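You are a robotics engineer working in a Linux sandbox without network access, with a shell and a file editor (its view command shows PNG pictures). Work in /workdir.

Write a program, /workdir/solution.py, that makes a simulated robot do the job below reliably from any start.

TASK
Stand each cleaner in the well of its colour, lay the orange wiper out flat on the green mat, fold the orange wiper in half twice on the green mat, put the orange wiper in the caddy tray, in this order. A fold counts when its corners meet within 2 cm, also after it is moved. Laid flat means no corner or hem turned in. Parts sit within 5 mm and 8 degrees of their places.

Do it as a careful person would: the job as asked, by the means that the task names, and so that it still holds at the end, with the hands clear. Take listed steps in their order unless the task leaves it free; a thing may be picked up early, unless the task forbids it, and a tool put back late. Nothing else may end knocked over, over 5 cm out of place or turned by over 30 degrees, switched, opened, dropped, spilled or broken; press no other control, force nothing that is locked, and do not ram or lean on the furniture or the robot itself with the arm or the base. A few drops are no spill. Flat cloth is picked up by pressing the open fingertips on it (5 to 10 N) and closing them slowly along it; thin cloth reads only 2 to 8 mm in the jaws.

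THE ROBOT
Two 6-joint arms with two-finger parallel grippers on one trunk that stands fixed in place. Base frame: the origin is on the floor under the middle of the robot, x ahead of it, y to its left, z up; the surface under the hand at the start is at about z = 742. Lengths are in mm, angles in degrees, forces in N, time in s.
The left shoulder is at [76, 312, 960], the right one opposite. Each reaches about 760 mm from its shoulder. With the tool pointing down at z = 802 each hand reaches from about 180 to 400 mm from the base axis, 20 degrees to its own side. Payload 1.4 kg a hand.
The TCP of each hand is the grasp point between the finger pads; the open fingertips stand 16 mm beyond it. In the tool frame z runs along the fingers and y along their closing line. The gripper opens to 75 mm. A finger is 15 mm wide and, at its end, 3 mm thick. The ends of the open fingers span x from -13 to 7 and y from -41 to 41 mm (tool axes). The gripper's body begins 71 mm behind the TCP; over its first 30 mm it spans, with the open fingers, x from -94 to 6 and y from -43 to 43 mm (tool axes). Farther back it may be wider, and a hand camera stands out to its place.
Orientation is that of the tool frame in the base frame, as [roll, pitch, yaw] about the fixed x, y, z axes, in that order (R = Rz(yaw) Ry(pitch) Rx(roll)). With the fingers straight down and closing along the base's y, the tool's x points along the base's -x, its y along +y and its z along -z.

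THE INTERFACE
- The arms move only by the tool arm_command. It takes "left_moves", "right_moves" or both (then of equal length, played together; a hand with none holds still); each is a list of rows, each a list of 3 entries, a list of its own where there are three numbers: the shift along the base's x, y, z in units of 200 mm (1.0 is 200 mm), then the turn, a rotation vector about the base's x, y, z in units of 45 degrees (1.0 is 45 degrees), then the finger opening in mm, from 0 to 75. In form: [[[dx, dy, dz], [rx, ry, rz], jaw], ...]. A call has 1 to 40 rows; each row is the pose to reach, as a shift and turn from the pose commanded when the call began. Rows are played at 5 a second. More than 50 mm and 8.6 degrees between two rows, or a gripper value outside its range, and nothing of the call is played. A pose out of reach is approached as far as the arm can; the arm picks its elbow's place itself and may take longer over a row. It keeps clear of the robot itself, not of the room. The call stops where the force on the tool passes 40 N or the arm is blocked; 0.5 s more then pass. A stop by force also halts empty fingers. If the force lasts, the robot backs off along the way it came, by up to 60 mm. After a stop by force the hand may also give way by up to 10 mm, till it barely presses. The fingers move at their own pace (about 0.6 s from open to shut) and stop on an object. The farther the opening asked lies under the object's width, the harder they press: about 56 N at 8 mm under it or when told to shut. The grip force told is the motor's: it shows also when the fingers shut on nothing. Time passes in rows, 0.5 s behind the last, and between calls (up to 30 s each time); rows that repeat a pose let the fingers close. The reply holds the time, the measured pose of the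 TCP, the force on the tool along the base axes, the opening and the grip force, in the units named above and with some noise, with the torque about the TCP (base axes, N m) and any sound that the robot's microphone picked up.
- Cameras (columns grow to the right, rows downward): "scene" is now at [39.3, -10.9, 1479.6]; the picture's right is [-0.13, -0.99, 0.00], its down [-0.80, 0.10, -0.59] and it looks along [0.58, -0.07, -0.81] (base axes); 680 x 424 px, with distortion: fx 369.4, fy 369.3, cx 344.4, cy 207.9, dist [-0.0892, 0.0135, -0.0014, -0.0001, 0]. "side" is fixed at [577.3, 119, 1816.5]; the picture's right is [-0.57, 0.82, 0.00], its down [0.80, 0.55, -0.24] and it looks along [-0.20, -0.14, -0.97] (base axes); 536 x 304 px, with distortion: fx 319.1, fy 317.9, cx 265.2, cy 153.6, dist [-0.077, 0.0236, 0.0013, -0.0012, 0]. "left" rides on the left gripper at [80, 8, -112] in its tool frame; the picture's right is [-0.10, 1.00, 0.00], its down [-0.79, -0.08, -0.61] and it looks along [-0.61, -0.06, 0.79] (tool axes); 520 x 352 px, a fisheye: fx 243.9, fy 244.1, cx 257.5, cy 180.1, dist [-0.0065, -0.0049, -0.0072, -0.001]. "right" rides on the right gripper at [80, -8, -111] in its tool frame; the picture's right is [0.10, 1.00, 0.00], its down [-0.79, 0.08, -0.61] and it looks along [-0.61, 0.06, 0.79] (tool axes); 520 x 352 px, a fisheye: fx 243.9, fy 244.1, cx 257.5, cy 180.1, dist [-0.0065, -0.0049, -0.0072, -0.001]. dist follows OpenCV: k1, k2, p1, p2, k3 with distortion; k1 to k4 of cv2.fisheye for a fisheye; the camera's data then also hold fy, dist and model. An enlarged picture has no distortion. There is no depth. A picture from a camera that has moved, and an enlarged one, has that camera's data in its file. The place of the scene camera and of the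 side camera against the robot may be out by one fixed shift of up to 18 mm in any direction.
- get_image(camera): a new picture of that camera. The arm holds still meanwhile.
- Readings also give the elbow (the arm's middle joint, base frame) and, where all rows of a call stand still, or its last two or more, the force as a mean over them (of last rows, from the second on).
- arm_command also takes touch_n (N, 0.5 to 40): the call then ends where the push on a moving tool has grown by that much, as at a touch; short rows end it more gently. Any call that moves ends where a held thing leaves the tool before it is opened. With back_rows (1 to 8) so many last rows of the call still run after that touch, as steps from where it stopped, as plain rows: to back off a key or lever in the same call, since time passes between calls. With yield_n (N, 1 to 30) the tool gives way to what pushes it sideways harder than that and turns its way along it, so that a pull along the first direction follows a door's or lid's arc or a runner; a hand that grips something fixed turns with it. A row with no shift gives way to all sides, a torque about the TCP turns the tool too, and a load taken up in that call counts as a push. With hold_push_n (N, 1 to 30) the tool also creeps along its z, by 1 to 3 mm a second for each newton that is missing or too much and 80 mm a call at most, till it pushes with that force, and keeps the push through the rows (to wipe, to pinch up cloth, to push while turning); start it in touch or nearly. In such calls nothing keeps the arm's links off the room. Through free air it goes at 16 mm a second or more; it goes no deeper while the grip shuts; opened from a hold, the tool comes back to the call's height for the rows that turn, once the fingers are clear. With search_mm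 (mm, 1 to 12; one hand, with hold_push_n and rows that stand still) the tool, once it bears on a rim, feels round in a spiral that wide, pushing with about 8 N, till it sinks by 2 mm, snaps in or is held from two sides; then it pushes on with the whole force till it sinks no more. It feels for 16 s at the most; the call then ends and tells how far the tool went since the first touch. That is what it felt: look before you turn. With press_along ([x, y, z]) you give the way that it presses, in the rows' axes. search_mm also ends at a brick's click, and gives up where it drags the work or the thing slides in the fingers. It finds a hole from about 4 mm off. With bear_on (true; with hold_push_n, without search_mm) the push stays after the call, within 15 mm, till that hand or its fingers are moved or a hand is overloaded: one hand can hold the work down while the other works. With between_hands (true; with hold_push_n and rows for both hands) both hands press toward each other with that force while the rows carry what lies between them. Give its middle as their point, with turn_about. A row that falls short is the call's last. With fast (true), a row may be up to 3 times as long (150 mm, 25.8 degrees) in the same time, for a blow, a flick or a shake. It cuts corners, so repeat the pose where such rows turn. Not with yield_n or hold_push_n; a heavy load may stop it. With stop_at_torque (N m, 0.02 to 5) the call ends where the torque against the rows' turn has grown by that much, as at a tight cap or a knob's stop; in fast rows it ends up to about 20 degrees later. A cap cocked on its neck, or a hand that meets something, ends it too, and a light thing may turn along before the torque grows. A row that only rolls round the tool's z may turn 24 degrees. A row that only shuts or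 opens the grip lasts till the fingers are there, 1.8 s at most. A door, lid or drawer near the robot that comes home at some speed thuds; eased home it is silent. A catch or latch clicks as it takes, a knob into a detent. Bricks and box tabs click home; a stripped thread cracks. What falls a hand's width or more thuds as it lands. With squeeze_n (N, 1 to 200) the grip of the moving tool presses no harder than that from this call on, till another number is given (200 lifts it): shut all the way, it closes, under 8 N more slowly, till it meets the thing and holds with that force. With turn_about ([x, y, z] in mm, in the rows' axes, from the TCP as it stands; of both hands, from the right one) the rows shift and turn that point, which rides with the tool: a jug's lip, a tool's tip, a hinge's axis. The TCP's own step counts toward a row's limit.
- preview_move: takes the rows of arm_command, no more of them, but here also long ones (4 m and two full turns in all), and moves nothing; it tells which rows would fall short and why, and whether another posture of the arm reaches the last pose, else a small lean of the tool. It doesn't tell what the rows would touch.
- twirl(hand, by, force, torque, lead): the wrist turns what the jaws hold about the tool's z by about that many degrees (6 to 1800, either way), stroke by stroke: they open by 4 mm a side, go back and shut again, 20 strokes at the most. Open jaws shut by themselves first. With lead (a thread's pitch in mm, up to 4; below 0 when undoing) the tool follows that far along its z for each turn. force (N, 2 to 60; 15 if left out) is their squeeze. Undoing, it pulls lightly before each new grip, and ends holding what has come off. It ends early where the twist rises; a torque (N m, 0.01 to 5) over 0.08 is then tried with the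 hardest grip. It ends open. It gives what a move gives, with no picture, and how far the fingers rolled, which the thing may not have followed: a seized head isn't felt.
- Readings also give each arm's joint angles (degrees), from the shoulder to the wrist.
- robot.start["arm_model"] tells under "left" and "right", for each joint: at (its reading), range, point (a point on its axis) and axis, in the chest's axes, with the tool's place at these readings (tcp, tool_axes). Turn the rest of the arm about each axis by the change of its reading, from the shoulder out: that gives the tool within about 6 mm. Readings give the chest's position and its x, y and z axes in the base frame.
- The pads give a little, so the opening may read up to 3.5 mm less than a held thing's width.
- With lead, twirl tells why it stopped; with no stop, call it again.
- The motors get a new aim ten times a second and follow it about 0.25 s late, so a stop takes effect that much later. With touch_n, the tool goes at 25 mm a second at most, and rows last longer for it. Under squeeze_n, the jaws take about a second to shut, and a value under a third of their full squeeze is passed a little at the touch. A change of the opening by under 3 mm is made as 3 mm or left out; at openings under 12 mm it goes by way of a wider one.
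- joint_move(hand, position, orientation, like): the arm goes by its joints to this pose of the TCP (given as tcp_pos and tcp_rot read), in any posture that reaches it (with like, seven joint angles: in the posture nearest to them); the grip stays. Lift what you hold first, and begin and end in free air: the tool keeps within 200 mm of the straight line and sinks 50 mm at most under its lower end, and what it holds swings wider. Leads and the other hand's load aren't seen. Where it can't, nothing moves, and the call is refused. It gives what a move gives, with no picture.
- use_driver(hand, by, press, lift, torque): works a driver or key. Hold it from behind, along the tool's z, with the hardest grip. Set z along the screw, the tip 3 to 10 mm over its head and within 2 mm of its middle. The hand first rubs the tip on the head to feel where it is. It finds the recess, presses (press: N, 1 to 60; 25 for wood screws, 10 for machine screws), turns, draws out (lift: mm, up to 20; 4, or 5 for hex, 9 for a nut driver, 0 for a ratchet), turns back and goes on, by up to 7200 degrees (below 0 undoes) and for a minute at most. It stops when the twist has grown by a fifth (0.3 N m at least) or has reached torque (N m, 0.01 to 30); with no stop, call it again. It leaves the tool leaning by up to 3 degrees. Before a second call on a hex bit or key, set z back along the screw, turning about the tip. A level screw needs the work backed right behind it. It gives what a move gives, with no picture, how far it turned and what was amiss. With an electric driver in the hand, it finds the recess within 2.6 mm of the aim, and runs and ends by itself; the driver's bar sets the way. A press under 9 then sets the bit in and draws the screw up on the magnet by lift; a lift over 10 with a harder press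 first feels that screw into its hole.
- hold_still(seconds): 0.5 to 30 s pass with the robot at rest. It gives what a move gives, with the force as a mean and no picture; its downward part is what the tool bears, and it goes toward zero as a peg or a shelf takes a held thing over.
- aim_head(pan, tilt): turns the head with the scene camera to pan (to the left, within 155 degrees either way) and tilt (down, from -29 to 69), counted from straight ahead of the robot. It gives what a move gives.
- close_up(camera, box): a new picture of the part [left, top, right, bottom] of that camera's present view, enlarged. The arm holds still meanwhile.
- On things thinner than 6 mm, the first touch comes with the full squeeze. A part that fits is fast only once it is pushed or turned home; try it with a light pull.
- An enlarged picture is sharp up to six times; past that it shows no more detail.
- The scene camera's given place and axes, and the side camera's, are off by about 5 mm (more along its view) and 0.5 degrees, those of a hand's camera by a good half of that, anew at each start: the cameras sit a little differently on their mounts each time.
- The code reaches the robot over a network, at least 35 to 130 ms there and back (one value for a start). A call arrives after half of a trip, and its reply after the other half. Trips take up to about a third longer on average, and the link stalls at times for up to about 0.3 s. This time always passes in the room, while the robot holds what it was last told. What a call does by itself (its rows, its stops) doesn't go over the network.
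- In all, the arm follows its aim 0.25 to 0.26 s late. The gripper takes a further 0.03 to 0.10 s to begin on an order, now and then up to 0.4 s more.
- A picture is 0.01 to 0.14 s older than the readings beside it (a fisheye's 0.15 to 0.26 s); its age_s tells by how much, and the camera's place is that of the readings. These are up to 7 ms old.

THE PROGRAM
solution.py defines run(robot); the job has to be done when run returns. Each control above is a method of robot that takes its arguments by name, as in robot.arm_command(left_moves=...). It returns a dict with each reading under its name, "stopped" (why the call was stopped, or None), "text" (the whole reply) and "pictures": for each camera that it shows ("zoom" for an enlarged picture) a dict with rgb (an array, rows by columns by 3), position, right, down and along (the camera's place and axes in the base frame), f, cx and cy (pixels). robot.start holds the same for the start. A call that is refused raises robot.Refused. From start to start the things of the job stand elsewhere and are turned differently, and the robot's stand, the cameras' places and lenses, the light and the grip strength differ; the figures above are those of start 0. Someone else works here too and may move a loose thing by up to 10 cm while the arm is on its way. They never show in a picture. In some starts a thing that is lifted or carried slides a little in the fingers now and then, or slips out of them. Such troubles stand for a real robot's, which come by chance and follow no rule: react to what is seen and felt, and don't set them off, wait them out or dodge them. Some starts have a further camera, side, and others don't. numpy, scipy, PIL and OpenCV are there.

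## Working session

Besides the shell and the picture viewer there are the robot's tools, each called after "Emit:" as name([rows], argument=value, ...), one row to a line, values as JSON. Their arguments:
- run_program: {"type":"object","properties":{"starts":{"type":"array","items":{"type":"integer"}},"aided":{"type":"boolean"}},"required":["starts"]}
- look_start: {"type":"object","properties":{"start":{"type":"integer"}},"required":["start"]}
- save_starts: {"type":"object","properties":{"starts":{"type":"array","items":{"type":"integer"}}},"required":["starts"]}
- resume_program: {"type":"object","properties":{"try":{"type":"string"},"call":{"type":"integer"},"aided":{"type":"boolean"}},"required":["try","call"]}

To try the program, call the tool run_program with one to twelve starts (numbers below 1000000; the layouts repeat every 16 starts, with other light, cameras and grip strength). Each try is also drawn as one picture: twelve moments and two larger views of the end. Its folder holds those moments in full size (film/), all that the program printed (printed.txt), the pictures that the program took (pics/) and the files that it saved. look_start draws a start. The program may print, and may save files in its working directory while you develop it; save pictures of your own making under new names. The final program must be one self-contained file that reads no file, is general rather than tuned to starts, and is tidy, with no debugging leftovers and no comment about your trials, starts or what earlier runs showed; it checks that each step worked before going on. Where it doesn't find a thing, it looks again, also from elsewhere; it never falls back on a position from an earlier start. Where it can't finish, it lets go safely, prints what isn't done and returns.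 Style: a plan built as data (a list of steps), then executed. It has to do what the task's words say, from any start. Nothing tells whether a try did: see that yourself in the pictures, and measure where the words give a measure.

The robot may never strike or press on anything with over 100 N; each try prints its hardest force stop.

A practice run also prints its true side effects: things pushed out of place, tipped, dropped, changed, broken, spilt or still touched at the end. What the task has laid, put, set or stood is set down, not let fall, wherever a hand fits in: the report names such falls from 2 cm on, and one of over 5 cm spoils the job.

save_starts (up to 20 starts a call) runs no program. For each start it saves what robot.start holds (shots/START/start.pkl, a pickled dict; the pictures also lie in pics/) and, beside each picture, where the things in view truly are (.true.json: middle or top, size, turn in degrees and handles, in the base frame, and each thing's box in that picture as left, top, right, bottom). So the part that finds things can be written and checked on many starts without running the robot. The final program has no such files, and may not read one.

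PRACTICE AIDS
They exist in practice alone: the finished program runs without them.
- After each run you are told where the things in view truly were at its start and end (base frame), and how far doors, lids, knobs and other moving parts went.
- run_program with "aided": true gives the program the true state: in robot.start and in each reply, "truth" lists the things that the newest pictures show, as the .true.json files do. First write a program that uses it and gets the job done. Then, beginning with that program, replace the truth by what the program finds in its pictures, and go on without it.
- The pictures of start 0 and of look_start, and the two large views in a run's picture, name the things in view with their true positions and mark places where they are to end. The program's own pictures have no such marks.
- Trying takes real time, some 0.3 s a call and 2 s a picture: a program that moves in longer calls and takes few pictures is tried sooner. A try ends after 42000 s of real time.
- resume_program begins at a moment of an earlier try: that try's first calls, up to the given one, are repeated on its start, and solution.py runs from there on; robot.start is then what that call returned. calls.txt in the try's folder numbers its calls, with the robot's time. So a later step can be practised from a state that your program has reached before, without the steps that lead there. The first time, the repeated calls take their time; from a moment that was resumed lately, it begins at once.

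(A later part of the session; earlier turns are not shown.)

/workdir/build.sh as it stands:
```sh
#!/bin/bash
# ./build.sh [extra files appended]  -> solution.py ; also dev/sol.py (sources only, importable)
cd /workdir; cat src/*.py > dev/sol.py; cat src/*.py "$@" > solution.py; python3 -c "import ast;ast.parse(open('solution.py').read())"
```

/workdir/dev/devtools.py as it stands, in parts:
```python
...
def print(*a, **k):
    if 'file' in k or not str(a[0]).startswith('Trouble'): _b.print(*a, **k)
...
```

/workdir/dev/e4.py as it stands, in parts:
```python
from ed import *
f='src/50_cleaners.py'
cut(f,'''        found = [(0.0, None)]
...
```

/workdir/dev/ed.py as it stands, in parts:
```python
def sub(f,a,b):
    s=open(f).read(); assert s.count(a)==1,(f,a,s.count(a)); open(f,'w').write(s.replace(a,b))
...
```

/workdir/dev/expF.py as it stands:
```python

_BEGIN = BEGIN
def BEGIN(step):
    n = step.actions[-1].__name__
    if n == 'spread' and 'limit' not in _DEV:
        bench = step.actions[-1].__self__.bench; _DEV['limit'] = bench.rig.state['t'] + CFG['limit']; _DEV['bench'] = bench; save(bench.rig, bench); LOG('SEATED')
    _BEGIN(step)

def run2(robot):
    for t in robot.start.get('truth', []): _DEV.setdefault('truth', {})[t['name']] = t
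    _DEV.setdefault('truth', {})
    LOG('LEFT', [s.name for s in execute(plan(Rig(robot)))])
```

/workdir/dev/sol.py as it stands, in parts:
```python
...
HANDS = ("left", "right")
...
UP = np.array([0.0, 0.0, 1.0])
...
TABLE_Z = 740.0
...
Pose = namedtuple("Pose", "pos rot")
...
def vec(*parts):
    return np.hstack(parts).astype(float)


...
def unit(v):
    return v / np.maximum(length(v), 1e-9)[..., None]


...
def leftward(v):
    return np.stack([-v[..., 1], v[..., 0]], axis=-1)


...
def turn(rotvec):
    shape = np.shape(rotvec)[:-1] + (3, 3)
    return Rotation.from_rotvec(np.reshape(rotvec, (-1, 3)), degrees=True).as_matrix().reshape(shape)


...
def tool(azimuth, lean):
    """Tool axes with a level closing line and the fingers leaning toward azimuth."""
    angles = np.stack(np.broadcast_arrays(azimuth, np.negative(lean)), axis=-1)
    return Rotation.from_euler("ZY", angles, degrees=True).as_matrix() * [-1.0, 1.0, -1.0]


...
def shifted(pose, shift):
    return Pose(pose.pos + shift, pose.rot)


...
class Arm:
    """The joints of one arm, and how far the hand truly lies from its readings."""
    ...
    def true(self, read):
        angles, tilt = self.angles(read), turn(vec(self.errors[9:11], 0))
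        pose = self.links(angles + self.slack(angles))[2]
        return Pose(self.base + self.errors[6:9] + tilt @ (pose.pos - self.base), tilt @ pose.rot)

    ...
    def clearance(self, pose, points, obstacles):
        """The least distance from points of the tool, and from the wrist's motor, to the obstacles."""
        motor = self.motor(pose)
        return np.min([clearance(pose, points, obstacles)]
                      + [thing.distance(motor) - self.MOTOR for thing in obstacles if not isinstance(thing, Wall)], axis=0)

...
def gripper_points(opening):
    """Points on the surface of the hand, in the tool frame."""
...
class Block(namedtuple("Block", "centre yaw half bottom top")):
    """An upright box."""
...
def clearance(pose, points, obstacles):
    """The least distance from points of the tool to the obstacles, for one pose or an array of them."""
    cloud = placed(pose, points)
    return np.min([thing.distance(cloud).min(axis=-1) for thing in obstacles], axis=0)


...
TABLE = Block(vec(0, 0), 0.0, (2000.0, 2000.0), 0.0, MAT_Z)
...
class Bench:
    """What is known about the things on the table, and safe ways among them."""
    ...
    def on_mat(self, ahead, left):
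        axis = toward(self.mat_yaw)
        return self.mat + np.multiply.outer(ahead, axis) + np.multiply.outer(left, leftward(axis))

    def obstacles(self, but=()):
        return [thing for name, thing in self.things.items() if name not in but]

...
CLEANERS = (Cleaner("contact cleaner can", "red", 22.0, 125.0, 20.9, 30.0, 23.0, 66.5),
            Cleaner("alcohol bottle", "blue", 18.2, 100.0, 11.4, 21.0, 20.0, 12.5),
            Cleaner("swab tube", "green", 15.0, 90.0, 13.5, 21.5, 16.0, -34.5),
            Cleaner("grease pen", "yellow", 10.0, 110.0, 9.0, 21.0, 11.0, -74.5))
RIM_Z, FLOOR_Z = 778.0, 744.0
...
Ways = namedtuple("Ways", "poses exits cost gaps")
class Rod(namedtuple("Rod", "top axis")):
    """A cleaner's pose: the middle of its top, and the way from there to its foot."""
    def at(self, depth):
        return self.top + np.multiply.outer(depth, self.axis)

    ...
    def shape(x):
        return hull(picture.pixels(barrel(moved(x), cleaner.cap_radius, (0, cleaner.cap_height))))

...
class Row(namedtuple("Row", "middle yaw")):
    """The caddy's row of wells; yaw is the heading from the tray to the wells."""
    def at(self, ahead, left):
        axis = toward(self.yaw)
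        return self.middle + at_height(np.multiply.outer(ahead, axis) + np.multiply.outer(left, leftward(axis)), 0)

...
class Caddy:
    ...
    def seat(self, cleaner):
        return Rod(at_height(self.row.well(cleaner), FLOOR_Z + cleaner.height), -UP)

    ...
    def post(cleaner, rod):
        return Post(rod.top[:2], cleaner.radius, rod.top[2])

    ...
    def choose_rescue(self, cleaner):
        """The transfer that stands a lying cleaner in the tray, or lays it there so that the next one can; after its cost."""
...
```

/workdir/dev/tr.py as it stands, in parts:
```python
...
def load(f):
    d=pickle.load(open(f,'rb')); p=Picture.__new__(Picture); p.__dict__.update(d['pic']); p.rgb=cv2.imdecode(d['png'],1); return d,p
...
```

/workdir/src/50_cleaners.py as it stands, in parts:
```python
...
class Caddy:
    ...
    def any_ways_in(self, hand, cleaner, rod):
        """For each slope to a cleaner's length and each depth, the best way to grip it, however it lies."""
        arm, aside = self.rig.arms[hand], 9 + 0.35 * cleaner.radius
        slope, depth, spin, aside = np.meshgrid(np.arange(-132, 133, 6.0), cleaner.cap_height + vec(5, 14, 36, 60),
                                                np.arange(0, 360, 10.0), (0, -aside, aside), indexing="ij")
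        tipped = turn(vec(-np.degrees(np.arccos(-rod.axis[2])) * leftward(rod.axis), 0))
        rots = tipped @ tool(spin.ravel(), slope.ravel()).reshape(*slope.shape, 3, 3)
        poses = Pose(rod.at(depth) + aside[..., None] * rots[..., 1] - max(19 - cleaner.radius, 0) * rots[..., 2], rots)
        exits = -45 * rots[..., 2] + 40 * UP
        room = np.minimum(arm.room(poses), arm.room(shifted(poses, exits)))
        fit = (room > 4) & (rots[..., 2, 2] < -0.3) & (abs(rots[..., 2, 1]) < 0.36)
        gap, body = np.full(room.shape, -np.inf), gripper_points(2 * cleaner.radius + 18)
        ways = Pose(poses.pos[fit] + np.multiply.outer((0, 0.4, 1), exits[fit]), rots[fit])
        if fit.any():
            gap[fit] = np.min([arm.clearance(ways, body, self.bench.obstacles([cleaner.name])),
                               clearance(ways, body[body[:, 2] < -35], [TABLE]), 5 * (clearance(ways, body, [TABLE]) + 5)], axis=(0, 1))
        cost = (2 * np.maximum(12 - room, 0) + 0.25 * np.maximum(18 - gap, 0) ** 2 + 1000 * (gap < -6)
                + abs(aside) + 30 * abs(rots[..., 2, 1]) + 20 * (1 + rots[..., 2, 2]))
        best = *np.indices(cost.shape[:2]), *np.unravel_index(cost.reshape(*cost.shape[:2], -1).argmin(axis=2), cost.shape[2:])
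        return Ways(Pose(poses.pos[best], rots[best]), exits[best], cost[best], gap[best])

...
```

```bash
cd /workdir && cat src/40_bench.py
```

```text
# ---------------------------------------------------------------- the bench

class Bench:
    """What is known about the things on the table, and safe ways among them."""

    TILTS = [at_height(tilt * toward(way), 0) for tilt in (0, 5, 10, 15, 21, 28, 35, 42, 50, 58, 66, 75, 85)
             for way in np.arange(0, 360, 20 if tilt else 360)]
    SWIVELS = np.outer((-70, -50, -35, -20, -10, 0, 10, 20, 35, 50, 70), UP)
    BENDS = (turn(TILTS)[:, None] @ turn(SWIVELS)).reshape(-1, 3, 3)
    BEND_TURNS = turn_between(np.eye(3), BENDS)
    BEND_COST = np.hypot(length(TILTS)[:, None], 1.3 * length(SWIVELS)).ravel()

    # Other people's things, from the middle of the mat: how far ahead and to the left, half the size, and the top.
    NEIGHBOURS = {"test box": (315, 890, (150, 400), 850), "contactor": (315, 960, (170, 400), 925),
                  "test chart": (350, 890, (110, 400), 1400), "shirts": (14, -800, (135, 405), 825)}

    def __init__(self, rig):
        self.rig = rig
        self.mat, self.mat_yaw, self.tray = None, 0.0, None
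        self.things, self.untrue = dict(ROBOT_BODY), list(HANDS)

    def on_mat(self, ahead, left):
        axis = toward(self.mat_yaw)
        return self.mat + np.multiply.outer(ahead, axis) + np.multiply.outer(left, leftward(axis))

    def obstacles(self, but=()):
        return [thing for name, thing in self.things.items() if name not in but]

    def cheapest(self, hand, poses, cost, body, walls=(), gap=12.0, after=None):
        """Of an array of poses, the one of least cost and risk that leaves a gap from body to everything, or None.

        The gap has to be there also on the way from the pose before."""
        order, best = np.argsort(cost)[:np.isfinite(cost).sum()], (np.inf, None)
        for part in np.split(order, np.arange(8, len(order), 48)):
            if not len(part) or cost[part[0]] >= best[0]:
                break
            some = Pose(poses.pos[part], poses.rot[part])
            way = [some] if after is None else [between(after, some, share) for share in (0.3, 0.55, 0.8, 1)]
            arm = self.rig.arms[hand]
            clear = np.min([arm.clearance(pose, body, self.obstacles()) for pose in way], axis=0)
            least = np.min([clear, clearance(some, body[body[:, 2] < -35], [TABLE])]
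                           + [arm.clearance(some, body, [wall]) for wall in walls], axis=0)
            total = np.where(least > gap, cost[part] + 1.5 * np.maximum(26 - clear, 0), np.inf)
            if total.min() < best[0]:
                best = total.min(), Pose(*(field[np.argmin(total)] for field in some))
        return best[1]

    def aloft(self, hand, tip, rot, room=9.0, walls=(), opening=20, after=None, stiffness=(0, 0, 0)):
        """A pose with the fingertips at a point, turned from rot, and from the pose before, as little as can be.

        stiffness adds to the cost of turning about each of the tool's axes."""
        poses = tip_pose(tip, self.BENDS @ rot)
        cost = (self.BEND_COST + 15 * np.maximum(room - self.rig.arms[hand].room(poses), 0)
                + abs(self.BEND_TURNS @ rot) @ stiffness)
        if after is not None:
            cost = cost + 0.7 * length(turn_between(after.rot, poses.rot))
        cost[cost > cost.min() + 120] = np.inf
        choice = functools.partial(self.cheapest, hand, poses, cost, gripper_points(opening))
        pose = choice(walls, 12, after) or choice(walls, 4, after) or choice((), 4, after) or choice((), 8)
        if pose is None:
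            raise Trouble(f"the {hand} hand has no room at {np.round(tip)}")
        return pose

    def risk(self, arm, poses, body, but):
        """How little room each of an array of poses leaves to the things on the table."""
        return np.maximum(28 - arm.clearance(poses, body, self.obstacles(but)), 0) ** 2

    def way_up(self, hand, pose, height, body, but):
        """The pose at a height to which a straight way from this pose is the safest, and its risk."""
        arm, rise = self.rig.arms[hand], height - tip_of(pose)[2]
        if rise <= 0:
            return pose, 0.0
        shifts = at_height([back * toward(arm.bearing(pose.pos) + 180 + swerve) for swerve in (0, -45, 45)
                            for back in (0, 30, 60, 100, 140, 190, 240, -40, -80)], rise)
        ways = Pose(pose.pos + shifts[:, None] * np.linspace(0.125, 1, 8)[:, None], pose.rot)
        reached = arm.room(ways).min(axis=1) > min(arm.room(pose), 5) - 1
        if not reached.any():
            return self.aloft(hand, at_height(tip_of(pose), height), pose.rot, 4), 300.0
        risk = (self.risk(arm, Pose(ways.pos[reached], pose.rot), body, but).sum(axis=1)
                + 0.3 * length(shifts[reached, :2]))
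        return shifted(pose, shifts[reached][np.argmin(risk)]), risk.min()

    def route(self, hand, goal, load=(), but=()):
        """Waypoints that lead up, across and down to the goal, clear of everything."""
        arm, now = self.rig.arms[hand], self.rig.pose(hand)
        body = np.vstack([gripper_points(60), *load])
        best = np.inf, None
        for height in range(820, 1011, 20):
            (first, up), (last, down) = (self.way_up(hand, pose, height, body, but) for pose in (now, goal))
            for draw in (0, 35, 70, 115, 170):
                across = arm.swing_to(first, last, draw)
                way = stacked(across[:-1])
                lacks = np.maximum([30 - clearance(way, body, [TABLE]), 5 * (3 - arm.room(way))], 0) ** 2
                risk = 2 * (self.risk(arm, way, body, but).sum() + lacks.sum()) + up + down + height - 820 + draw / 2
                if risk < best[0]:
                    best = risk, [first] + across + [goal]
                if best[0] <= height - 800 + draw / 2:
                    break
            if best[0] <= height - 800:
                break
        return best[1]

    def travel(self, goals, jaws=None):
        """Bring the hands to their goals, one after the other."""
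        rig = self.rig
        for hand, goal in goals.items():
            other, things = rig.pose(OTHER[hand]), self.things
            self.things = {**things, **dict(enumerate(rig.arms[OTHER[hand]].limbs(other))),
                           "other hand": Cloud(placed(other, gripper_points(rig.jaw[OTHER[hand]])))}
            route, self.things = self.route(hand, goal), things
            rig.move({hand: route}, jaws=jaws)

    def park(self, *hands):
        """Raise the hands and draw them aside, out of the scene camera's way; one that is hemmed in goes last."""
        goals = {hand: Pose(vec(300, 490 * SIDE[hand], 960), tool(0, 0)) for hand in hands}
        goals = {hand: goal for hand, goal in goals.items() if length(goal.pos - self.rig.pose(hand).pos) > 15}
        try:
            self.travel(goals)
        except Trouble:
            self.travel(dict(reversed(goals.items())))

    def stand_back(self):
        self.park(*HANDS)

    def find_mat(self):
        """Turn the head to the mat, find its place and level the scene camera on it."""
        rig = self.rig
        self.stand_back()
        picture = Picture(rig.lenses["scene"])
        for pan in (None, 0, -35, 35):
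            if pan is not None:
                rig.call("aim_head", pan=pan, tilt=58)
                picture = rig.look("scene")
            border = mat_border(picture)
            if len(border) > 100:
                break
        else:
            raise Trouble("the green mat is not to be seen")
        rough = np.median(picture.places(border, MAT_Z), axis=0)
        rig.call("aim_head", pan=float(heading(rough + [100, 100])), tilt=58)
        picture = rig.look("scene")
        rays = picture.rays(mat_border(picture))
        centre, _, yaw = cv2.minAreaRect(np.float32(strike(picture.pos, rays, MAT_Z)))

        def misses(x):
            return mat_misfit(picture.pos + UP * x[3], rays @ turn(vec(x[4:], 0)).T, x[:2], x[2])

        x = robust_fit(misses, vec(centre, wrap(yaw, 90), 0, 0, 0), (20, 1.5), lambda x: vec(x[3] / 30, x[4:] * 3))
        if np.median(abs(misses(x))) > 1.5:
            raise Trouble("the green mat does not have the outline it should")
        self.mat, self.mat_yaw = x[:2], x[2]
        rig.scene_error = Pose(UP * x[3], turn(vec(x[4:], 0)))
        for name, (ahead, left, half, top) in self.NEIGHBOURS.items():
            self.things[name] = Block(self.on_mat(ahead, left), self.mat_yaw, half, TABLE_Z, top)

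    def true_arm(self, hand):
        """Find how far a hand lies from its readings, by its camera's views of the mat and of its own fingers."""
        rig, arm, views, brightness = self.rig, self.rig.arms[hand], [], 0
        for swerve, lean, height in ((55, 25, 930), (35, -5, 990), (5, 32, 935), (-10, 0, 930),
                                     (-35, 25, 990), (-60, 0, 950)):
            azimuth = arm.bearing(self.mat) + swerve * SIDE[hand]
            back = min((height - 640) * np.tan(np.radians(lean + 24)) - 90, 160)
            spot = self.mat - back * toward(azimuth)
            spot[0] = np.clip(spot[0], 270 + lean, 450)
            self.travel({hand: self.aloft(hand, at_height(spot, height), tool(azimuth, lean))}, {hand: 75})
            picture = Picture(rig.call("get_image", camera=hand)["pictures"][hand])
            brightness = np.maximum(brightness, picture.rgb.max(axis=-1))
            border = mat_border(picture)[::3]
            if len(border) > 40:
                views.append((rig.reading(hand), rig.mount(hand, picture), picture.rays(border) @ picture.rot))
        if len(views) < 3:
            raise Trouble(f"the {hand} hand's camera does not show the mat")
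        picture.pos, picture.rot = mount = rig.mount(hand, picture)
        ends = np.array([vec(5, side * (rig.width(hand) / 2 + 2.5), 16) for side in (-1, 1)])
        seen = np.array([finger_end(brightness, near) for near in picture.pixels(ends)])
        KEEP('calib_' + hand, dict(views=views, brightness=brightness, picture=picture.__dict__, ends=ends, seen=seen, mat=self.mat, yaw=self.mat_yaw))  #dev

        def misses(x):
            arm.errors = Arm.USUAL_ERRORS + x * Arm.ERROR_SPREAD
            cameras = [(arm.camera(read, mount), rays) for read, mount, rays in views]
            return vec(*[mat_misfit(eye.pos, rays @ eye.rot.T, self.mat, self.mat_yaw) for eye, rays in cameras])

        def prior(x):
            errors = x * Arm.ERROR_SPREAD
            picture.pos, picture.rot = mount.pos + errors[14:], turn(errors[11:14]) @ mount.rot
            return vec(x, (picture.pixels(ends) - seen).ravel() / 0.7)

        x = robust_fit(misses, np.zeros(len(Arm.ERROR_SPREAD)), (60, 15, 4), prior, weight=1 / 12)
        LOG(hand, len(views), 'errors', x, np.median(abs(misses(x))))  #dev
        if np.median(abs(misses(x))) > 4:
            raise Trouble(f"the {hand} hand's pictures do not agree with its readings")
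        self.park(hand)

    def true_arms(self):
        for hand in list(self.untrue):
            self.true_arm(hand)
            self.untrue.remove(hand)
```

```bash
cd /workdir && cat src/10_geometry.py
```

```text
"""Stand four cleaners in their wells, then spread, fold and stow a wiper.

Lengths are in mm and angles in degrees. Places are given in a frame that is
the robot's base frame as the scene camera sees it, levelled on the green mat.
"""
import contextlib
import functools
import itertools
from collections import namedtuple

import cv2
import numpy as np
from scipy import ndimage, optimize
from scipy.spatial import KDTree
from scipy.spatial.transform import Rotation

HANDS = ("left", "right")
OTHER = {"left": "right", "right": "left"}
SIDE = {"left": 1.0, "right": -1.0}
UP = np.array([0.0, 0.0, 1.0])

MAT_Z, MAT_SIZE = 742.0, 381.0
TABLE_Z = 740.0
WIPER_SIZE = 296.0
FINGERTIP = np.array([0.0, 0.0, 14.0])

Pose = namedtuple("Pose", "pos rot")


class Trouble(Exception):
    """A step did not work out."""


# ---------------------------------------------------------------- geometry

def vec(*parts):
    return np.hstack(parts).astype(float)


def length(v):
    return np.linalg.norm(v, axis=-1)


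def unit(v):
    return v / np.maximum(length(v), 1e-9)[..., None]


def heading(v):
    return np.degrees(np.arctan2(v[..., 1], v[..., 0]))


def toward(angle):
    angle = np.radians(angle)
    return np.stack([np.cos(angle), np.sin(angle)], axis=-1)


def leftward(v):
    return np.stack([-v[..., 1], v[..., 0]], axis=-1)


def wrap(angle, period=360.0):
    return (angle + period / 2) % period - period / 2


def at_height(xy, z):
    xy = np.asarray(xy, float)[..., :2]
    return np.concatenate([xy, np.broadcast_to(z, xy.shape[:-1])[..., None]], axis=-1)


def turn(rotvec):
    shape = np.shape(rotvec)[:-1] + (3, 3)
    return Rotation.from_rotvec(np.reshape(rotvec, (-1, 3)), degrees=True).as_matrix().reshape(shape)


def turn_between(start, end):
    return Rotation.from_matrix(end @ start.T).as_rotvec(degrees=True)


def tool(azimuth, lean):
    """Tool axes with a level closing line and the fingers leaning toward azimuth."""
    angles = np.stack(np.broadcast_arrays(azimuth, np.negative(lean)), axis=-1)
    return Rotation.from_euler("ZY", angles, degrees=True).as_matrix() * [-1.0, 1.0, -1.0]


def azimuth_of(pose):
    return heading(-leftward(pose.rot[:2, 1]))


def lean_of(pose):
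    return np.degrees(np.arcsin(-pose.rot[2, 0]))


def tip_pose(point, rot):
    """The pose that puts the fingertips at a point."""
    return Pose(point - rot @ FINGERTIP, rot)


def tip_of(pose):
    return pose.pos + pose.rot @ FINGERTIP


def stacked(poses):
    return Pose(*map(np.array, zip(*poses)))


def shifted(pose, shift):
    return Pose(pose.pos + shift, pose.rot)


def between(start, end, share):
    return Pose(start.pos + share * (end.pos - start.pos),
                turn(share * turn_between(start.rot, end.rot)) @ start.rot)


# --------------------------------------------------------- arm and gripper

class Arm:
    """The joints of one arm, and how far the hand truly lies from its readings."""

    LIMITS = np.array([[-110.0, -60, 26, -88, -70, -118], [110, 118, 170, 88, 70, 118]])
    WRIST, MOTOR = vec(44.0, 0.0, 166.3), 42.0  # from the wrist to the TCP; the radius of the wrist's motor
    SAG = vec(0, 0.065, 0.1, 0.25, 0.7, 0)  # degrees for each N m that a joint bears
    # The errors are: six joint zeros, shift and tilt of the base, turn and shift of the camera.
    USUAL_ERRORS = vec(0, -0.6, 0.3, np.zeros(6), 0.1, -0.7, np.zeros(6))
    ERROR_SPREAD = vec(0.5, 0.5, 0.5, 1.3, 1.5, 3, 5, 5, 5, 0.2, 0.3, 0.3, 0.3, 0.3, 2.8, 2.8, 2.8)

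    def __init__(self, hand):
        self.base = vec(60, 300 * SIDE[hand], 960)
        self.errors = self.USUAL_ERRORS

    def lower(self, by):
        """Take note that the hand is truly lower than was thought."""
        self.errors = self.errors - by * np.eye(len(self.errors))[8]

    def bearing(self, point):
        return heading(point[..., :2] - self.base[:2])

    def angles(self, pose):
        """Joint angles, from the base to the wrist, for one pose or an array of them."""
        upper_arm, forearm = 264.0, np.hypot(245.0, 60.0)
        wrist = pose.pos - pose.rot @ self.WRIST - self.base
        swing = heading(wrist)
        hand = turn(-np.multiply.outer(swing, UP)) @ pose.rot * [-1, 1, -1]
        pitch = np.arctan2(hand[..., 0, 2], hand[..., 2, 2])
        out = length(wrist[..., :2]) - 20.0 + 74.0 * np.sin(pitch)
        rise = wrist[..., 2] + 74.0 * np.cos(pitch)
        bend = np.arccos(np.clip((out ** 2 + rise ** 2 - upper_arm ** 2 - forearm ** 2)
                                 / (2 * upper_arm * forearm), -1, 1))
        shoulder = np.arctan2(out, rise) - np.arctan2(forearm * np.sin(bend), upper_arm + forearm * np.cos(bend))
        elbow = bend + np.arctan2(60.0, 245.0)
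        return np.degrees(np.stack([np.radians(swing), shoulder, elbow, pitch + np.pi - shoulder - elbow,
                                    -np.arcsin(np.clip(hand[..., 1, 2], -1, 1)),
                                    np.arctan2(hand[..., 1, 0], hand[..., 1, 1])], axis=-1))

    def links(self, angles):
        """Axis and place of each joint, and the pose of the tool."""
        axes, places, place, rot = [], [], self.base, np.eye(3)
        chain = ((2, (20, 0, 0)), (1, (0, 0, 264)), (1, (-60, 0, 245)),
                 (1, (0, 0, -74)), (0, (0, 0, 0)), (2, (-44, 0, -166.3)))
        for angle, (axis, link) in zip(angles - [0, 0, 0, 180, 0, 0], chain):
            axes.append(rot[:, axis])
            places.append(place)
            rot = rot @ turn(angle * np.eye(3)[axis])
            place = place + rot @ link
        return np.array(axes), np.array(places), Pose(place, rot * [-1, 1, -1])

    def slack(self, angles):
        """How far the joints stand from their readings."""
        axes, places, pose = self.links(angles)
        centres = np.vstack([(places[1:4] + places[2:5]) / 2,
                             places[4] + [[0, 0, 30], [15, 0, 90]] @ pose.rot.T])
        moments = np.cross(centres - places[:, None], -0.00981 * UP) * vec(1.2, 1.0, 0.4, 0.4, 0.7)[:, None]
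        return self.errors[:6] + self.SAG * np.triu(np.einsum("jmk,jk->jm", moments, axes), -1).sum(axis=1)

    def true(self, read):
        angles, tilt = self.angles(read), turn(vec(self.errors[9:11], 0))
        pose = self.links(angles + self.slack(angles))[2]
        return Pose(self.base + self.errors[6:9] + tilt @ (pose.pos - self.base), tilt @ pose.rot)

    def true_angles(self, pose):
        tilt = turn(vec(self.errors[9:11], 0))
        return self.angles(Pose(self.base + (pose.pos - self.base - self.errors[6:9]) @ tilt, tilt.T @ pose.rot))

    def told(self, pose):
        """What the arm has to read for the hand to be truly at this pose."""
        angles = self.true_angles(pose)
        return self.links(angles - self.slack(angles))[2]

    def room(self, pose):
        """Degrees left to the nearest joint limit; below 0 if out of reach."""
        angles = self.true_angles(pose) - self.errors[:6]
        return np.minimum(angles - self.LIMITS[0], self.LIMITS[1] - angles).min(axis=-1)

    def motor(self, pose):
        """The middle of the motor that stands out from the wrist, for one pose or an array of them."""
        wrist = pose.pos - pose.rot @ self.WRIST
        return wrist + 70 * unit(np.cross(pose.rot[..., 2], at_height(leftward(wrist[..., :2] - self.base[:2]), 0)))

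    def limbs(self, pose):
        """The upper arm, the forearm and the wrist, as obstacles to the other hand."""
        joints, motor = self.links(self.true_angles(pose))[1], self.motor(pose)
        return [Link(joints[1], joints[2], 60.0), Link(joints[2], joints[3], 55.0),
                Link(joints[3], motor, self.MOTOR), Link(joints[4], motor, self.MOTOR)]

    def clearance(self, pose, points, obstacles):
        """The least distance from points of the tool, and from the wrist's motor, to the obstacles."""
        motor = self.motor(pose)
        return np.min([clearance(pose, points, obstacles)]
                      + [thing.distance(motor) - self.MOTOR for thing in obstacles if not isinstance(thing, Wall)], axis=0)

    def camera(self, read, mount):
        """The true pose of a camera that is said to sit at mount in the tool frame."""
        pose = self.true(read)
        return Pose(pose.pos + pose.rot @ (mount.pos + self.errors[14:]),
                    pose.rot @ turn(self.errors[11:14]) @ mount.rot)

    def swing_to(self, start, end, draw):
        """Poses on the way that turns all joints evenly, with the hand drawn in on the way by draw."""
        first, last = self.angles(start), self.angles(end)
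        poses = []
        for share in np.linspace(0, 1, 21)[1:-1]:
            pose = self.links(first + (last - first) * share)[2]
            poses.append(shifted(pose, vec(-draw * np.sin(np.pi * share) * toward(self.bearing(pose.pos)), 0)))
        return poses + [end]


def gripper_points(opening):
    """Points on the surface of the hand, in the tool frame."""
    points = []
    for z, back, thick in ((15, -8, 3), (5, -13, 4), (-5, -21, 7), (-16, -30, 10), (-28, -41, 15),
                           (-39, -55, 22), (-48, -72, 29), (-55, -95, 31), (-70, -95, 31)):
        for x in np.linspace(back, 7, 2 + int(-back / 14)):
            points += [(x, side * (opening / 2 + out), z)
                       for side in (-1, 1) for out in np.linspace(0, thick, 2 + thick // 16)]
    points += itertools.product(np.linspace(-94, 6, 8), np.linspace(-46, 46, 7), (-64, -88))
    for z in (-105, -125, -145, -170, -200, -240):
        points += [(*(vec(-44, 0) + 32 * toward(angle)), z) for angle in range(0, 360, 30)]
    points += itertools.product(range(0, 70, 16), (-9, 9), [-126])
    points += itertools.product((75, 106), (-22, 0, 22), (-108, -141))
    return np.array(points, float)


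class Post(namedtuple("Post", "centre radius top")):
    """An upright cylinder that stands on the table."""

    def distance(self, points):
        flat = np.sqrt((points[..., 0] - self.centre[0]) ** 2 + (points[..., 1] - self.centre[1]) ** 2)
        return outside(flat - self.radius, points[..., 2] - self.top)


class Block(namedtuple("Block", "centre yaw half bottom top")):
    """An upright box."""

    def distance(self, points):
        (cos, sin), x, y = toward(self.yaw), points[..., 0] - self.centre[0], points[..., 1] - self.centre[1]
        flat = outside(abs(x * cos + y * sin) - self.half[0], abs(y * cos - x * sin) - self.half[1])
        return outside(flat, np.maximum(points[..., 2] - self.top, self.bottom - points[..., 2]))


class Wall(namedtuple("Wall", "point normal")):
    """An upright plane; the free side is the one that the normal points to."""

    def distance(self, points):
        return (points[..., :2] - self.point) @ self.normal


class Link(namedtuple("Link", "start end radius")):
    """A rod with round ends."""

    def distance(self, points):
        along = self.end - self.start
        share = np.clip((points - self.start) @ along / (along @ along), 0, 1)
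        return length(points - self.start - share[..., None] * along) - self.radius


class Cloud(KDTree):
    """A thing that is known by points on its surface."""

    def distance(self, points):
        return self.query(points, distance_upper_bound=90)[0].clip(max=90) - 8


def walls_between(tips):
    """For each hand, a wall half way to the other hand's fingertips, if that hand is at work too."""
    return {hand: [Wall((tip + tips[OTHER[hand]])[:2] / 2, unit((tip - tips[OTHER[hand]])[:2]))]
            if len(tips) > 1 else [] for hand, tip in tips.items()}


def outside(a, b):
    return np.sqrt(np.maximum(a, 0) ** 2 + np.maximum(b, 0) ** 2) + np.minimum(np.maximum(a, b), 0)


def placed(pose, points):
    """Where points of the tool are, for one pose or an array of them."""
    return points @ np.swapaxes(pose.rot, -1, -2) + pose.pos[..., None, :]


def clearance(pose, points, obstacles):
    """The least distance from points of the tool to the obstacles, for one pose or an array of them."""
    cloud = placed(pose, points)
    return np.min([thing.distance(cloud).min(axis=-1) for thing in obstacles], axis=0)


ROBOT_BODY = {"shelf": Block(vec(0, 0), 0.0, (173.0, 410.0), 800.0, 868.0),
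              "left shoulder": Post(vec(60, 300), 76.0, 1030.0), "right shoulder": Post(vec(60, -300), 76.0, 1030.0)}
TABLE = Block(vec(0, 0), 0.0, (2000.0, 2000.0), 0.0, MAT_Z)
```

```bash
cd /workdir && ./build.sh dev/devtools.py dev/setup.py dev/expF.py && cat > dev/t4.py <<'EOF'
import sol,time,sys
from sol import *
lines=[]
sol.LOG=lambda *a: lines.append(a)
class R: arms={h:Arm(h) for h in HANDS}
def scene(mat, C):
    b=Bench(R); b.mat=vec(mat); c=C(b); c.row=Row(vec(b.on_mat(64,327),RIM_Z),0.0); b.tray=c.row.at(-131,-2)[:2],0
    for name,(a,l,half,top) in b.NEIGHBOURS.items(): b.things[name]=Block(b.on_mat(a,l),0,half,TABLE_Z,top)
    for name,(a,l,half,top) in c.PARTS.items(): b.things[name]=Block(c.row.at(a,l)[:2],0,half,TABLE_Z,top)
    for k in CLEANERS: b.things[k.name]=c.post(k,c.seat(k))
    return b,c
class C2(Caddy):
    ROLL=0.6
    def any_ways_in(self, hand, cleaner, rod):
        arm, aside = self.rig.arms[hand], 9 + 0.35 * cleaner.radius
        slope, depth, spin, aside = np.meshgrid(np.arange(-132, 133, 6.0), vec(cleaner.cap_height + vec(5, 14, 36, 60), cleaner.height-12),
                                                np.arange(0, 360, 10.0), (0, -aside, aside), indexing="ij")
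        tipped = turn(vec(-np.degrees(np.arccos(-rod.axis[2])) * leftward(rod.axis), 0))
        rots = tipped @ tool(spin.ravel(), slope.ravel()).reshape(*slope.shape, 3, 3)
        poses = Pose(rod.at(depth) + aside[..., None] * rots[..., 1] - max(19 - cleaner.radius, 0) * rots[..., 2], rots)
        exits = -45 * rots[..., 2] + 40 * UP
        room = np.minimum(arm.room(poses), arm.room(shifted(poses, exits)))
        fit = (room > 4) & (rots[..., 2, 2] < -0.3) & (abs(rots[..., 2, 1]) < self.ROLL)
        gap, body = np.full(room.shape, -np.inf), gripper_points(2 * cleaner.radius + 18)
        ways = Pose(poses.pos[fit] + np.multiply.outer((0, 0.4, 1), exits[fit]), rots[fit])
        if fit.any():
            gap[fit] = np.min([arm.clearance(ways, body, self.bench.obstacles([cleaner.name])),
                               clearance(ways, body[body[:, 2] < -35], [TABLE]), 5 * (clearance(ways, body, [TABLE]) + 5)], axis=(0, 1))
        if abs(rod.axis[2])<0.5 and rod.top[0]>500: print(hand,'fit',fit.sum(),'maxroom',room[(rots[..., 2, 2] < -0.3)].max().round(),'gap',gap.max().round())
        cost = (2 * np.maximum(12 - room, 0) + 0.25 * np.maximum(18 - gap, 0) ** 2 + 1000 * (gap < -6)
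                + abs(aside) + 30 * abs(rots[..., 2, 1]) + 20 * (1 + rots[..., 2, 2]))
        best = *np.indices(cost.shape[:2]), *np.unravel_index(cost.reshape(*cost.shape[:2], -1).argmin(axis=2), cost.shape[2:])
        return Ways(Pose(poses.pos[best], rots[best]), exits[best], cost[best], gap[best])
if __name__=='__main__':
  for mat,top,ax in (((360,-95),(748.6,273,762),(-0.4,-0.9,0)),((410,-195),(688.6,318.7,762),(0.6,-0.8,0))):
    for C in (Caddy,C2):
        b,c=scene(mat,C); k=CLEANERS[0]; c.fallen={k:Rod(vec(top),unit(vec(ax)))}
        lines.clear(); t=time.time(); cost,tr=c.choose_rescue(k)
        l=min(lines,key=lambda a:a[2],default=())
        print(C.__name__,cost,'|',*[round(x) if isinstance(x,float) else x for x in l[1:]],f'{time.time()-t:.0f}s')
EOF
cd dev && python t4.py
```

```text
Caddy inf | 13s
left fit 202 maxroom 41.0 gap 13.0
right fit 0 maxroom -13.0 gap -inf
C2 115.07654526895934 | left 115 72 slope -90 4 gaps 13 20 [(-114, 0), (-90, 0)] 23s
Caddy 2285.720355119766 | left 2286 0 slope -42 0 gaps -53 35 [(-53, 45), (-140, -42)] 14s
left fit 177 maxroom 51.0 gap -43.0
right fit 0 maxroom -13.0 gap -inf
C2 1973.45894123066 | left 1973 0 slope -66 0 gaps -43 20 [(-53, 21), (90, -66)] 26s
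```

```bash
cd /workdir && cat > dev/nb.py <<'EOF'
import json,glob,numpy as np
for s in range(16):
    T={}
    for f in glob.glob(f'/workdir/shots/{s}/pics/*.true.json')+glob.glob(f'/workdir/shots/{s}/*.true.json'):
        d=json.load(open(f)); d=d if isinstance(d,list) else d.get('things',d)
        for t in d: T[t['name']]=t
    m=[t for n,t in T.items() if 'mat' in n and 'green' in n][0]
    pos=lambda t: np.array(t.get('middle') or t.get('top'))
    if s==0: print(list(T), m)
    out=[]
    for n,t in T.items():
        p=pos(t)-pos(m)
        if p[1]>470 or p[1]<-300: out.append(f"{n[:10]} {p[0]:.0f},{p[1]:.0f} {np.round(t['size']).astype(int).tolist()}")
    print(s,pos(m)[:2].round(),' | '.join(out))
EOF
python dev/nb.py
```

```text
['contact cleaner can', 'alcohol bottle', 'swab tube', 'grease pen', 'orange wiper', 'green mat', 'caddy tray', 'blue lead', 'black lead', 'brown lead', 'blue plug', 'black plug', 'brown plug'] {'name': 'green mat', 'top': [410.0, -145.0, 742.0], 'size': [376.0, 376.0], 'yaw': 90.0}Traceback (most recent call last):
  File "/workdir/dev/nb.py", line 12, in <module>
    p=pos(t)-pos(m)
      ~~~~~~^~~~~~~
TypeError: unsupported operand type(s) for -: 'NoneType' and 'float'
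```

```bash
cd /workdir && ls shots/9 shots/9/pics; ls runs/102_start201 | head; ls runs/102_start201/film | head -20
```

```text
shots/9:
pics
start.pkl

shots/9/pics:
000_left.json
000_left.png
000_left.true.json
000_right.json
000_right.png
000_right.true.json
000_scene.json
000_scene.png
000_scene.true.json
000_side.json
000_side.png
000_side.true.json
calib_left.pkl
calib_right.pkl
calls.txt
dev.log
film
film.png
my
pics
printed.txt
solution.py
00_0s.png
01_25s.png
02_42s.png
03_66s.png
04_91s.png
05_111s.png
06_147s.png
07_174s.png
08_222s.png
09_305s.png
10_367s.png
11_430s.png
```

View /workdir/runs/102_start201/film.png

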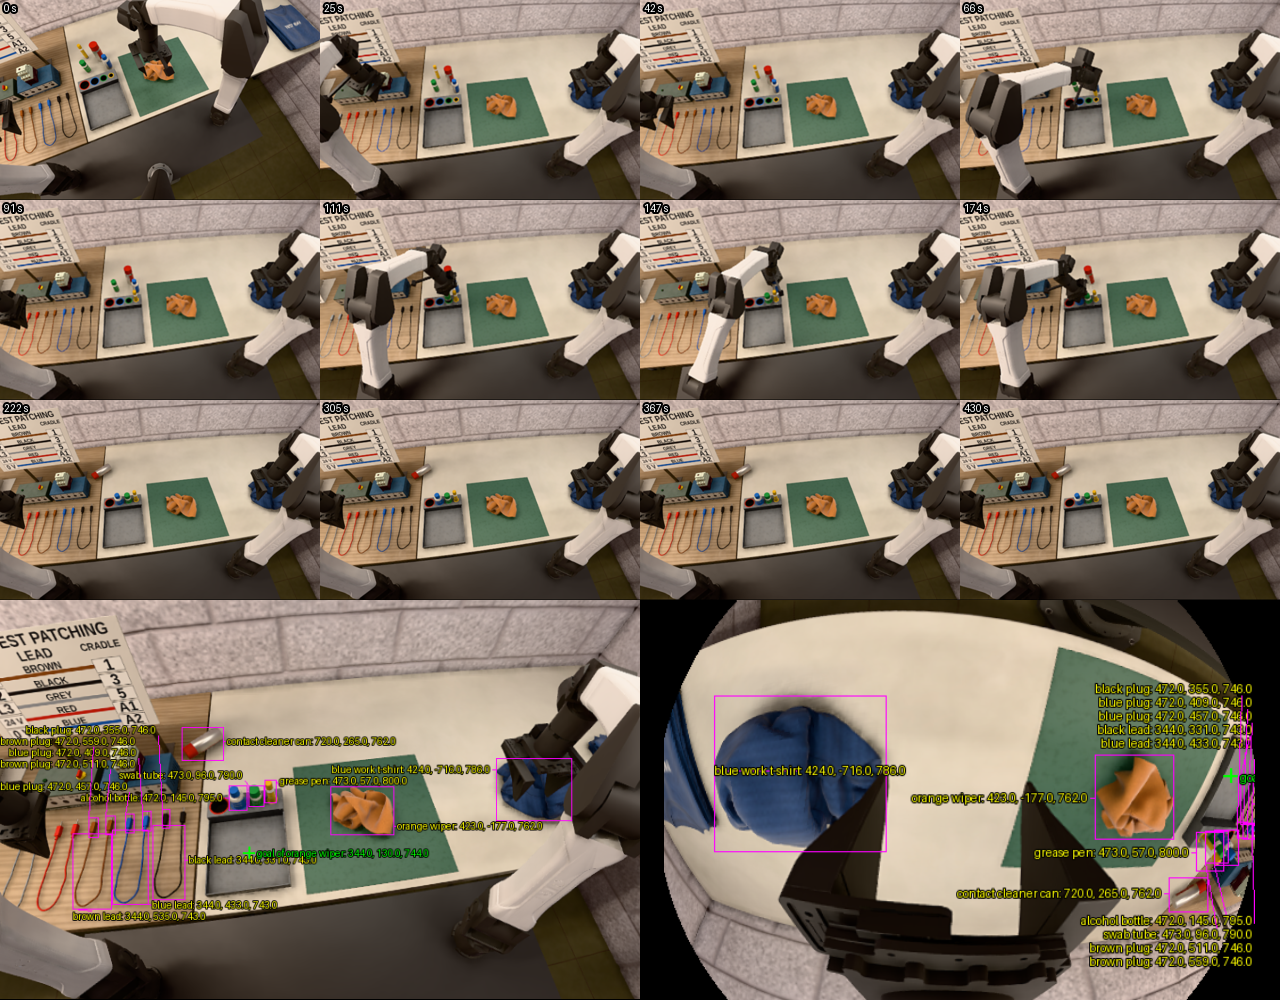

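```bash
cd /workdir && cat > dev/e1.py <<'EOF'
from ed import *
f='src/50_cleaners.py'
sub(f,'''        slope, depth, spin, aside = np.meshgrid(np.arange(-132, 133, 6.0), cleaner.cap_height + vec(5, 14, 36, 60),
                                                np.arange(0, 360, 10.0), (0, -aside, aside), indexing="ij")
''','''        depth = vec(cleaner.cap_height + vec(5, 14, 36, 60), cleaner.height - 12)
        slope, depth, spin, aside = np.meshgrid(np.arange(-132, 133, 6.0), depth, np.arange(0, 360, 10.0),
                                                (0, -aside, aside), indexing="ij")
''')
sub(f,'(abs(rots[..., 2, 1]) < 0.36)','(abs(rots[..., 2, 1]) < 0.6)')
sub(f,'+ abs(aside) + 30 * abs(rots[..., 2, 1]) + 20 * (1 + rots[..., 2, 2]))','+ abs(aside) + 120 * rots[..., 2, 1] ** 2 + 20 * (1 + rots[..., 2, 2]))')
EOF
PYTHONPATH=dev python dev/e1.py && ./build.sh dev/devtools.py dev/setup.py dev/expF.py && cd dev && sed -i 's/for C in (Caddy,C2)/for C in (Caddy,)/' t4.py && python t4.py; grep -n -E "survey red|Trouble|rescue|BEGIN|order" ../runs/107_start216/dev.log | head -30; grep -c . ../runs/107_start216/calls.txt; cat expR.py | head -60; cat setup.py
```

```text
Caddy 138.96081577424462 | left 139 72 slope -90 4 gaps 13 20 [(-114, 0), (-90, 0)] 23s
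Caddy 1984.4127616556848 | left 1984 0 slope -66 0 gaps -43 20 [(-53, 21), (90, -66)] 27s
2:[6 t5] survey red [695.2 135.1 865. ] None err [-0.4  0.5  0.5] tilt 0
11:[37 t44] survey red [695.2 135.1 865. ] None err [-0.4  0.5  0.5] tilt 0
15:[37 t44] order yellow l c12 lean28 az0/-20 | green l c19 lean4 az60/60 | blue l c15 lean28 az-10/-80 | red l c25 lean52 az-10/-70 |
32:[65 t86] survey red [695.2 135.1 865. ] None err [-0.4  0.5  0.5] tilt 0
37:[66 t86] order green l c19 lean4 az60/60 | blue l c15 lean28 az-10/-80 | red l c25 lean52 az-10/-70 |
54:[93 t125] survey red [695.2 135.1 865. ] None err [-0.4  0.5  0.5] tilt 0
59:[94 t125] order blue l c15 lean28 az-10/-80 | red l c25 lean52 az-10/-70 |
86:[132 t174] survey red [695.2 135.1 865. ] None err [-0.4  0.5  0.5] tilt 0
91:[133 t174] order red l c25 lean52 az-10/-70 |
100:[148 t193] survey red None Rod(top=array([748.8, 273.1, 762. ]), axis=array([-0.4, -0.9,  0. ])) err [0.8 0.5 0. ] tilt 90
105:[151 t193] survey red None Rod(top=array([748.5, 272.9, 762. ]), axis=array([-0.4, -0.9,  0. ])) err [0.5 0.3 0. ] tilt 90
113:[155 t193] survey red None Rod(top=array([748.6, 273. , 762. ]), axis=array([-0.4, -0.9,  0. ])) err [0.6 0.4 0. ] tilt 90
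118:[159 t193] survey red None Rod(top=array([748.6, 273. , 762. ]), axis=array([-0.4, -0.9,  0. ])) err [0.6 0.4 0. ] tilt 90
126:[163 t193] survey red None Rod(top=array([748.6, 272.9, 762. ]), axis=array([-0.4, -0.9,  0. ])) err [0.6 0.3 0. ] tilt 90
131:[167 t193] survey red None Rod(top=array([748.5, 273. , 762. ]), axis=array([-0.4, -0.9,  0. ])) err [0.5 0.4 0. ] tilt 90
139:[172 t193] survey red None Rod(top=array([749.2, 273.2, 762. ]), axis=array([-0.4, -0.9,  0. ])) err [1.2 0.6 0. ] tilt 90
144:[176 t193] survey red None Rod(top=array([748.7, 273.1, 762. ]), axis=array([-0.4, -0.9,  0. ])) err [0.7 0.4 0. ] tilt 90
152:[181 t193] survey red None Rod(top=array([749.3, 273.2, 762. ]), axis=array([-0.4, -0.9,  0. ])) err [1.3 0.6 0. ] tilt 90
157:[184 t193] survey red None Rod(top=array([748.9, 273.3, 762. ]), axis=array([-0.4, -0.9,  0. ])) err [0.9 0.6 0. ] tilt 90
165:[188 t193] survey red None Rod(top=array([749.1, 273.1, 762. ]), axis=array([-0.4, -0.9,  0. ])) err [1.1 0.5 0. ] tilt 90
170:[191 t193] survey red None Rod(top=array([748.6, 273. , 762. ]), axis=array([-0.4, -0.9,  0. ])) err [0.6 0.4 0. ] tilt 90
178:[196 t193] survey red None Rod(top=array([749.1, 273.2, 762. ]), axis=array([-0.4, -0.9,  0. ])) err [1.1 0.5 0. ] tilt 90
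183:[200 t193] survey red None Rod(top=array([748.4, 273. , 762. ]), axis=array([-0.4, -0.9,  0. ])) err [0.4 0.4 0. ] tilt 90
191:[204 t193] survey red None Rod(top=array([748.8, 273. , 762. ]), axis=array([-0.4, -0.9,  0. ])) err [0.8 0.4 0. ] tilt 90
196:[208 t193] survey red None Rod(top=array([748.5, 273. , 762. ]), axis=array([-0.4, -0.9,  0. ])) err [0.5 0.4 0. ] tilt 90
204:[213 t193] survey red None Rod(top=array([748.6, 273.1, 762. ]), axis=array([-0.4, -0.9,  0. ])) err [0.6 0.5 0. ] tilt 90
209:[216 t193] survey red None Rod(top=array([748.7, 273. , 762. ]), axis=array([-0.4, -0.9,  0. ])) err [0.7 0.4 0. ] tilt 90
217:[220 t193] survey red None Rod(top=array([748.4, 273. , 762. ]), axis=array([-0.4, -0.9,  0. ])) err [0.4 0.4 0. ] tilt 90
222:[224 t193] survey red None Rod(top=array([749.3, 273.2, 762. ]), axis=array([-0.4, -0.9,  0. ])) err [1.3 0.6 0. ] tilt 90
230:[228 t193] survey red None Rod(top=array([748.8, 273.1, 762. ]), axis=array([-0.4, -0.9,  0. ])) err [0.8 0.5 0. ] tilt 90
236

_insert = Caddy.insert
_rng = np.random.default_rng(START)
_drop = {CLEANERS[START % 4], CLEANERS[(START + 1 + START // 4 % 3) % 4]}
def _dropping(self, transfer, held):
    if transfer.cleaner in _drop:
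        _drop.discard(transfer.cleaner); rig, hand = self.rig, transfer.hand; p = rig.pose(hand)
        rig.move({hand: shifted(p, 20 * UP)}, 10)
        rig.try_move({hand: Pose(p.pos + 25 * UP, turn(vec(24 * toward(_rng.uniform(0, 360)), 0)) @ p.rot)})
        rig.stand({hand: [75, 75]}); rig.wait(1.5)
        raise Trouble('dropped on purpose')
    _insert(self, transfer, held)
Caddy.insert = _dropping

def run2(robot):
    for t in robot.start.get('truth', []): _DEV.setdefault('truth', {})[t['name']] = t
    _DEV.setdefault('truth', {})
    LOG('LEFT', [s.name for s in execute(plan(Rig(robot))[:4])])

def furnish(bench):
    for name, (ahead, left, half, top) in bench.NEIGHBOURS.items(): bench.things[name] = Block(bench.on_mat(ahead, left), 0, half, TABLE_Z, top)
    for c in CLEANERS: bench.things['seat ' + c.name] = Post(bench.on_mat(64, 327 + c.seat), c.radius, 744 + c.height)
    bench.things.pop('caddy', None); bench.tray = bench.on_mat(-66, 325), 0
    for name, (ahead, left, half, top) in Caddy.PARTS.items(): bench.things[name] = Block(bench.on_mat(64 + ahead, 327 + left), 0, half, TABLE_Z, top)

def setup(robot):
    rig = Rig(robot); bench = Bench(rig); w = Wiper(bench)
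    if 'green mat' not in _DEV.get('truth', {}):
        for t in robot.start.get('truth', []): _DEV.setdefault('truth', {})[t['name']] = t
    bench.park(*HANDS); bench.find_mat(); LOG('mat', bench.mat, bench.mat_yaw, rig.scene_error.pos, TRUTH('green mat')['top'])
    d = bench.mat - TRUTH('green mat')['top'][:2]
    furnish(bench)
    for n in ('contact cleaner can', 'alcohol bottle', 'swab tube', 'grease pen'):
        t = TRUTH(n)
        if t: bench.things[n] = Post(vec(t['centre'][:2]) + d, t['size'][0] / 2, t['foot_top_z'][1])
    for h in HANDS: bench.true_arm(h)
    save(rig, bench)
    return rig, bench, w

def save(rig, bench):
    _pickle.dump(dict(errors={h: rig.arms[h].errors for h in HANDS}, scene=tuple(rig.scene_error), mat=bench.mat, yaw=bench.mat_yaw, things={k: (type(v).__name__, tuple(v)) for k, v in bench.things.items()}, truth=_DEV['truth']), open('state.pkl', 'wb'))

def restore(robot, folder):
    for cam in ('scene', 'left', 'right'):
        r = robot.get_image(camera=cam); robot.start.setdefault('pictures', {})[cam] = r['pictures'][cam]
        robot.start.update({k: v for k, v in r.items() if k != 'pictures'})
    rig = Rig(robot); bench = Bench(rig); w = Wiper(bench); s = _pickle.load(open(folder + '/state.pkl', 'rb'))
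    for h in HANDS: rig.arms[h].errors = s['errors'][h]
    rig.scene_error = Pose(*s['scene']); bench.mat, bench.mat_yaw = s['mat'], s['yaw']; _DEV['truth'] = s['truth']; _DEV['rig'] = rig
    bench.things = {k: globals()[n](*v) for k, (n, v) in s['things'].items()}; furnish(bench)
    return rig, bench, w

def run(robot):
    try: run2(robot)
    except Trouble as e:
        LOG('TROUBLE', e)
        for h in HANDS: HAND(h, 'end')
    except Exception:
        import traceback; LOG('CRASH', traceback.format_exc()); print('CRASH')
```

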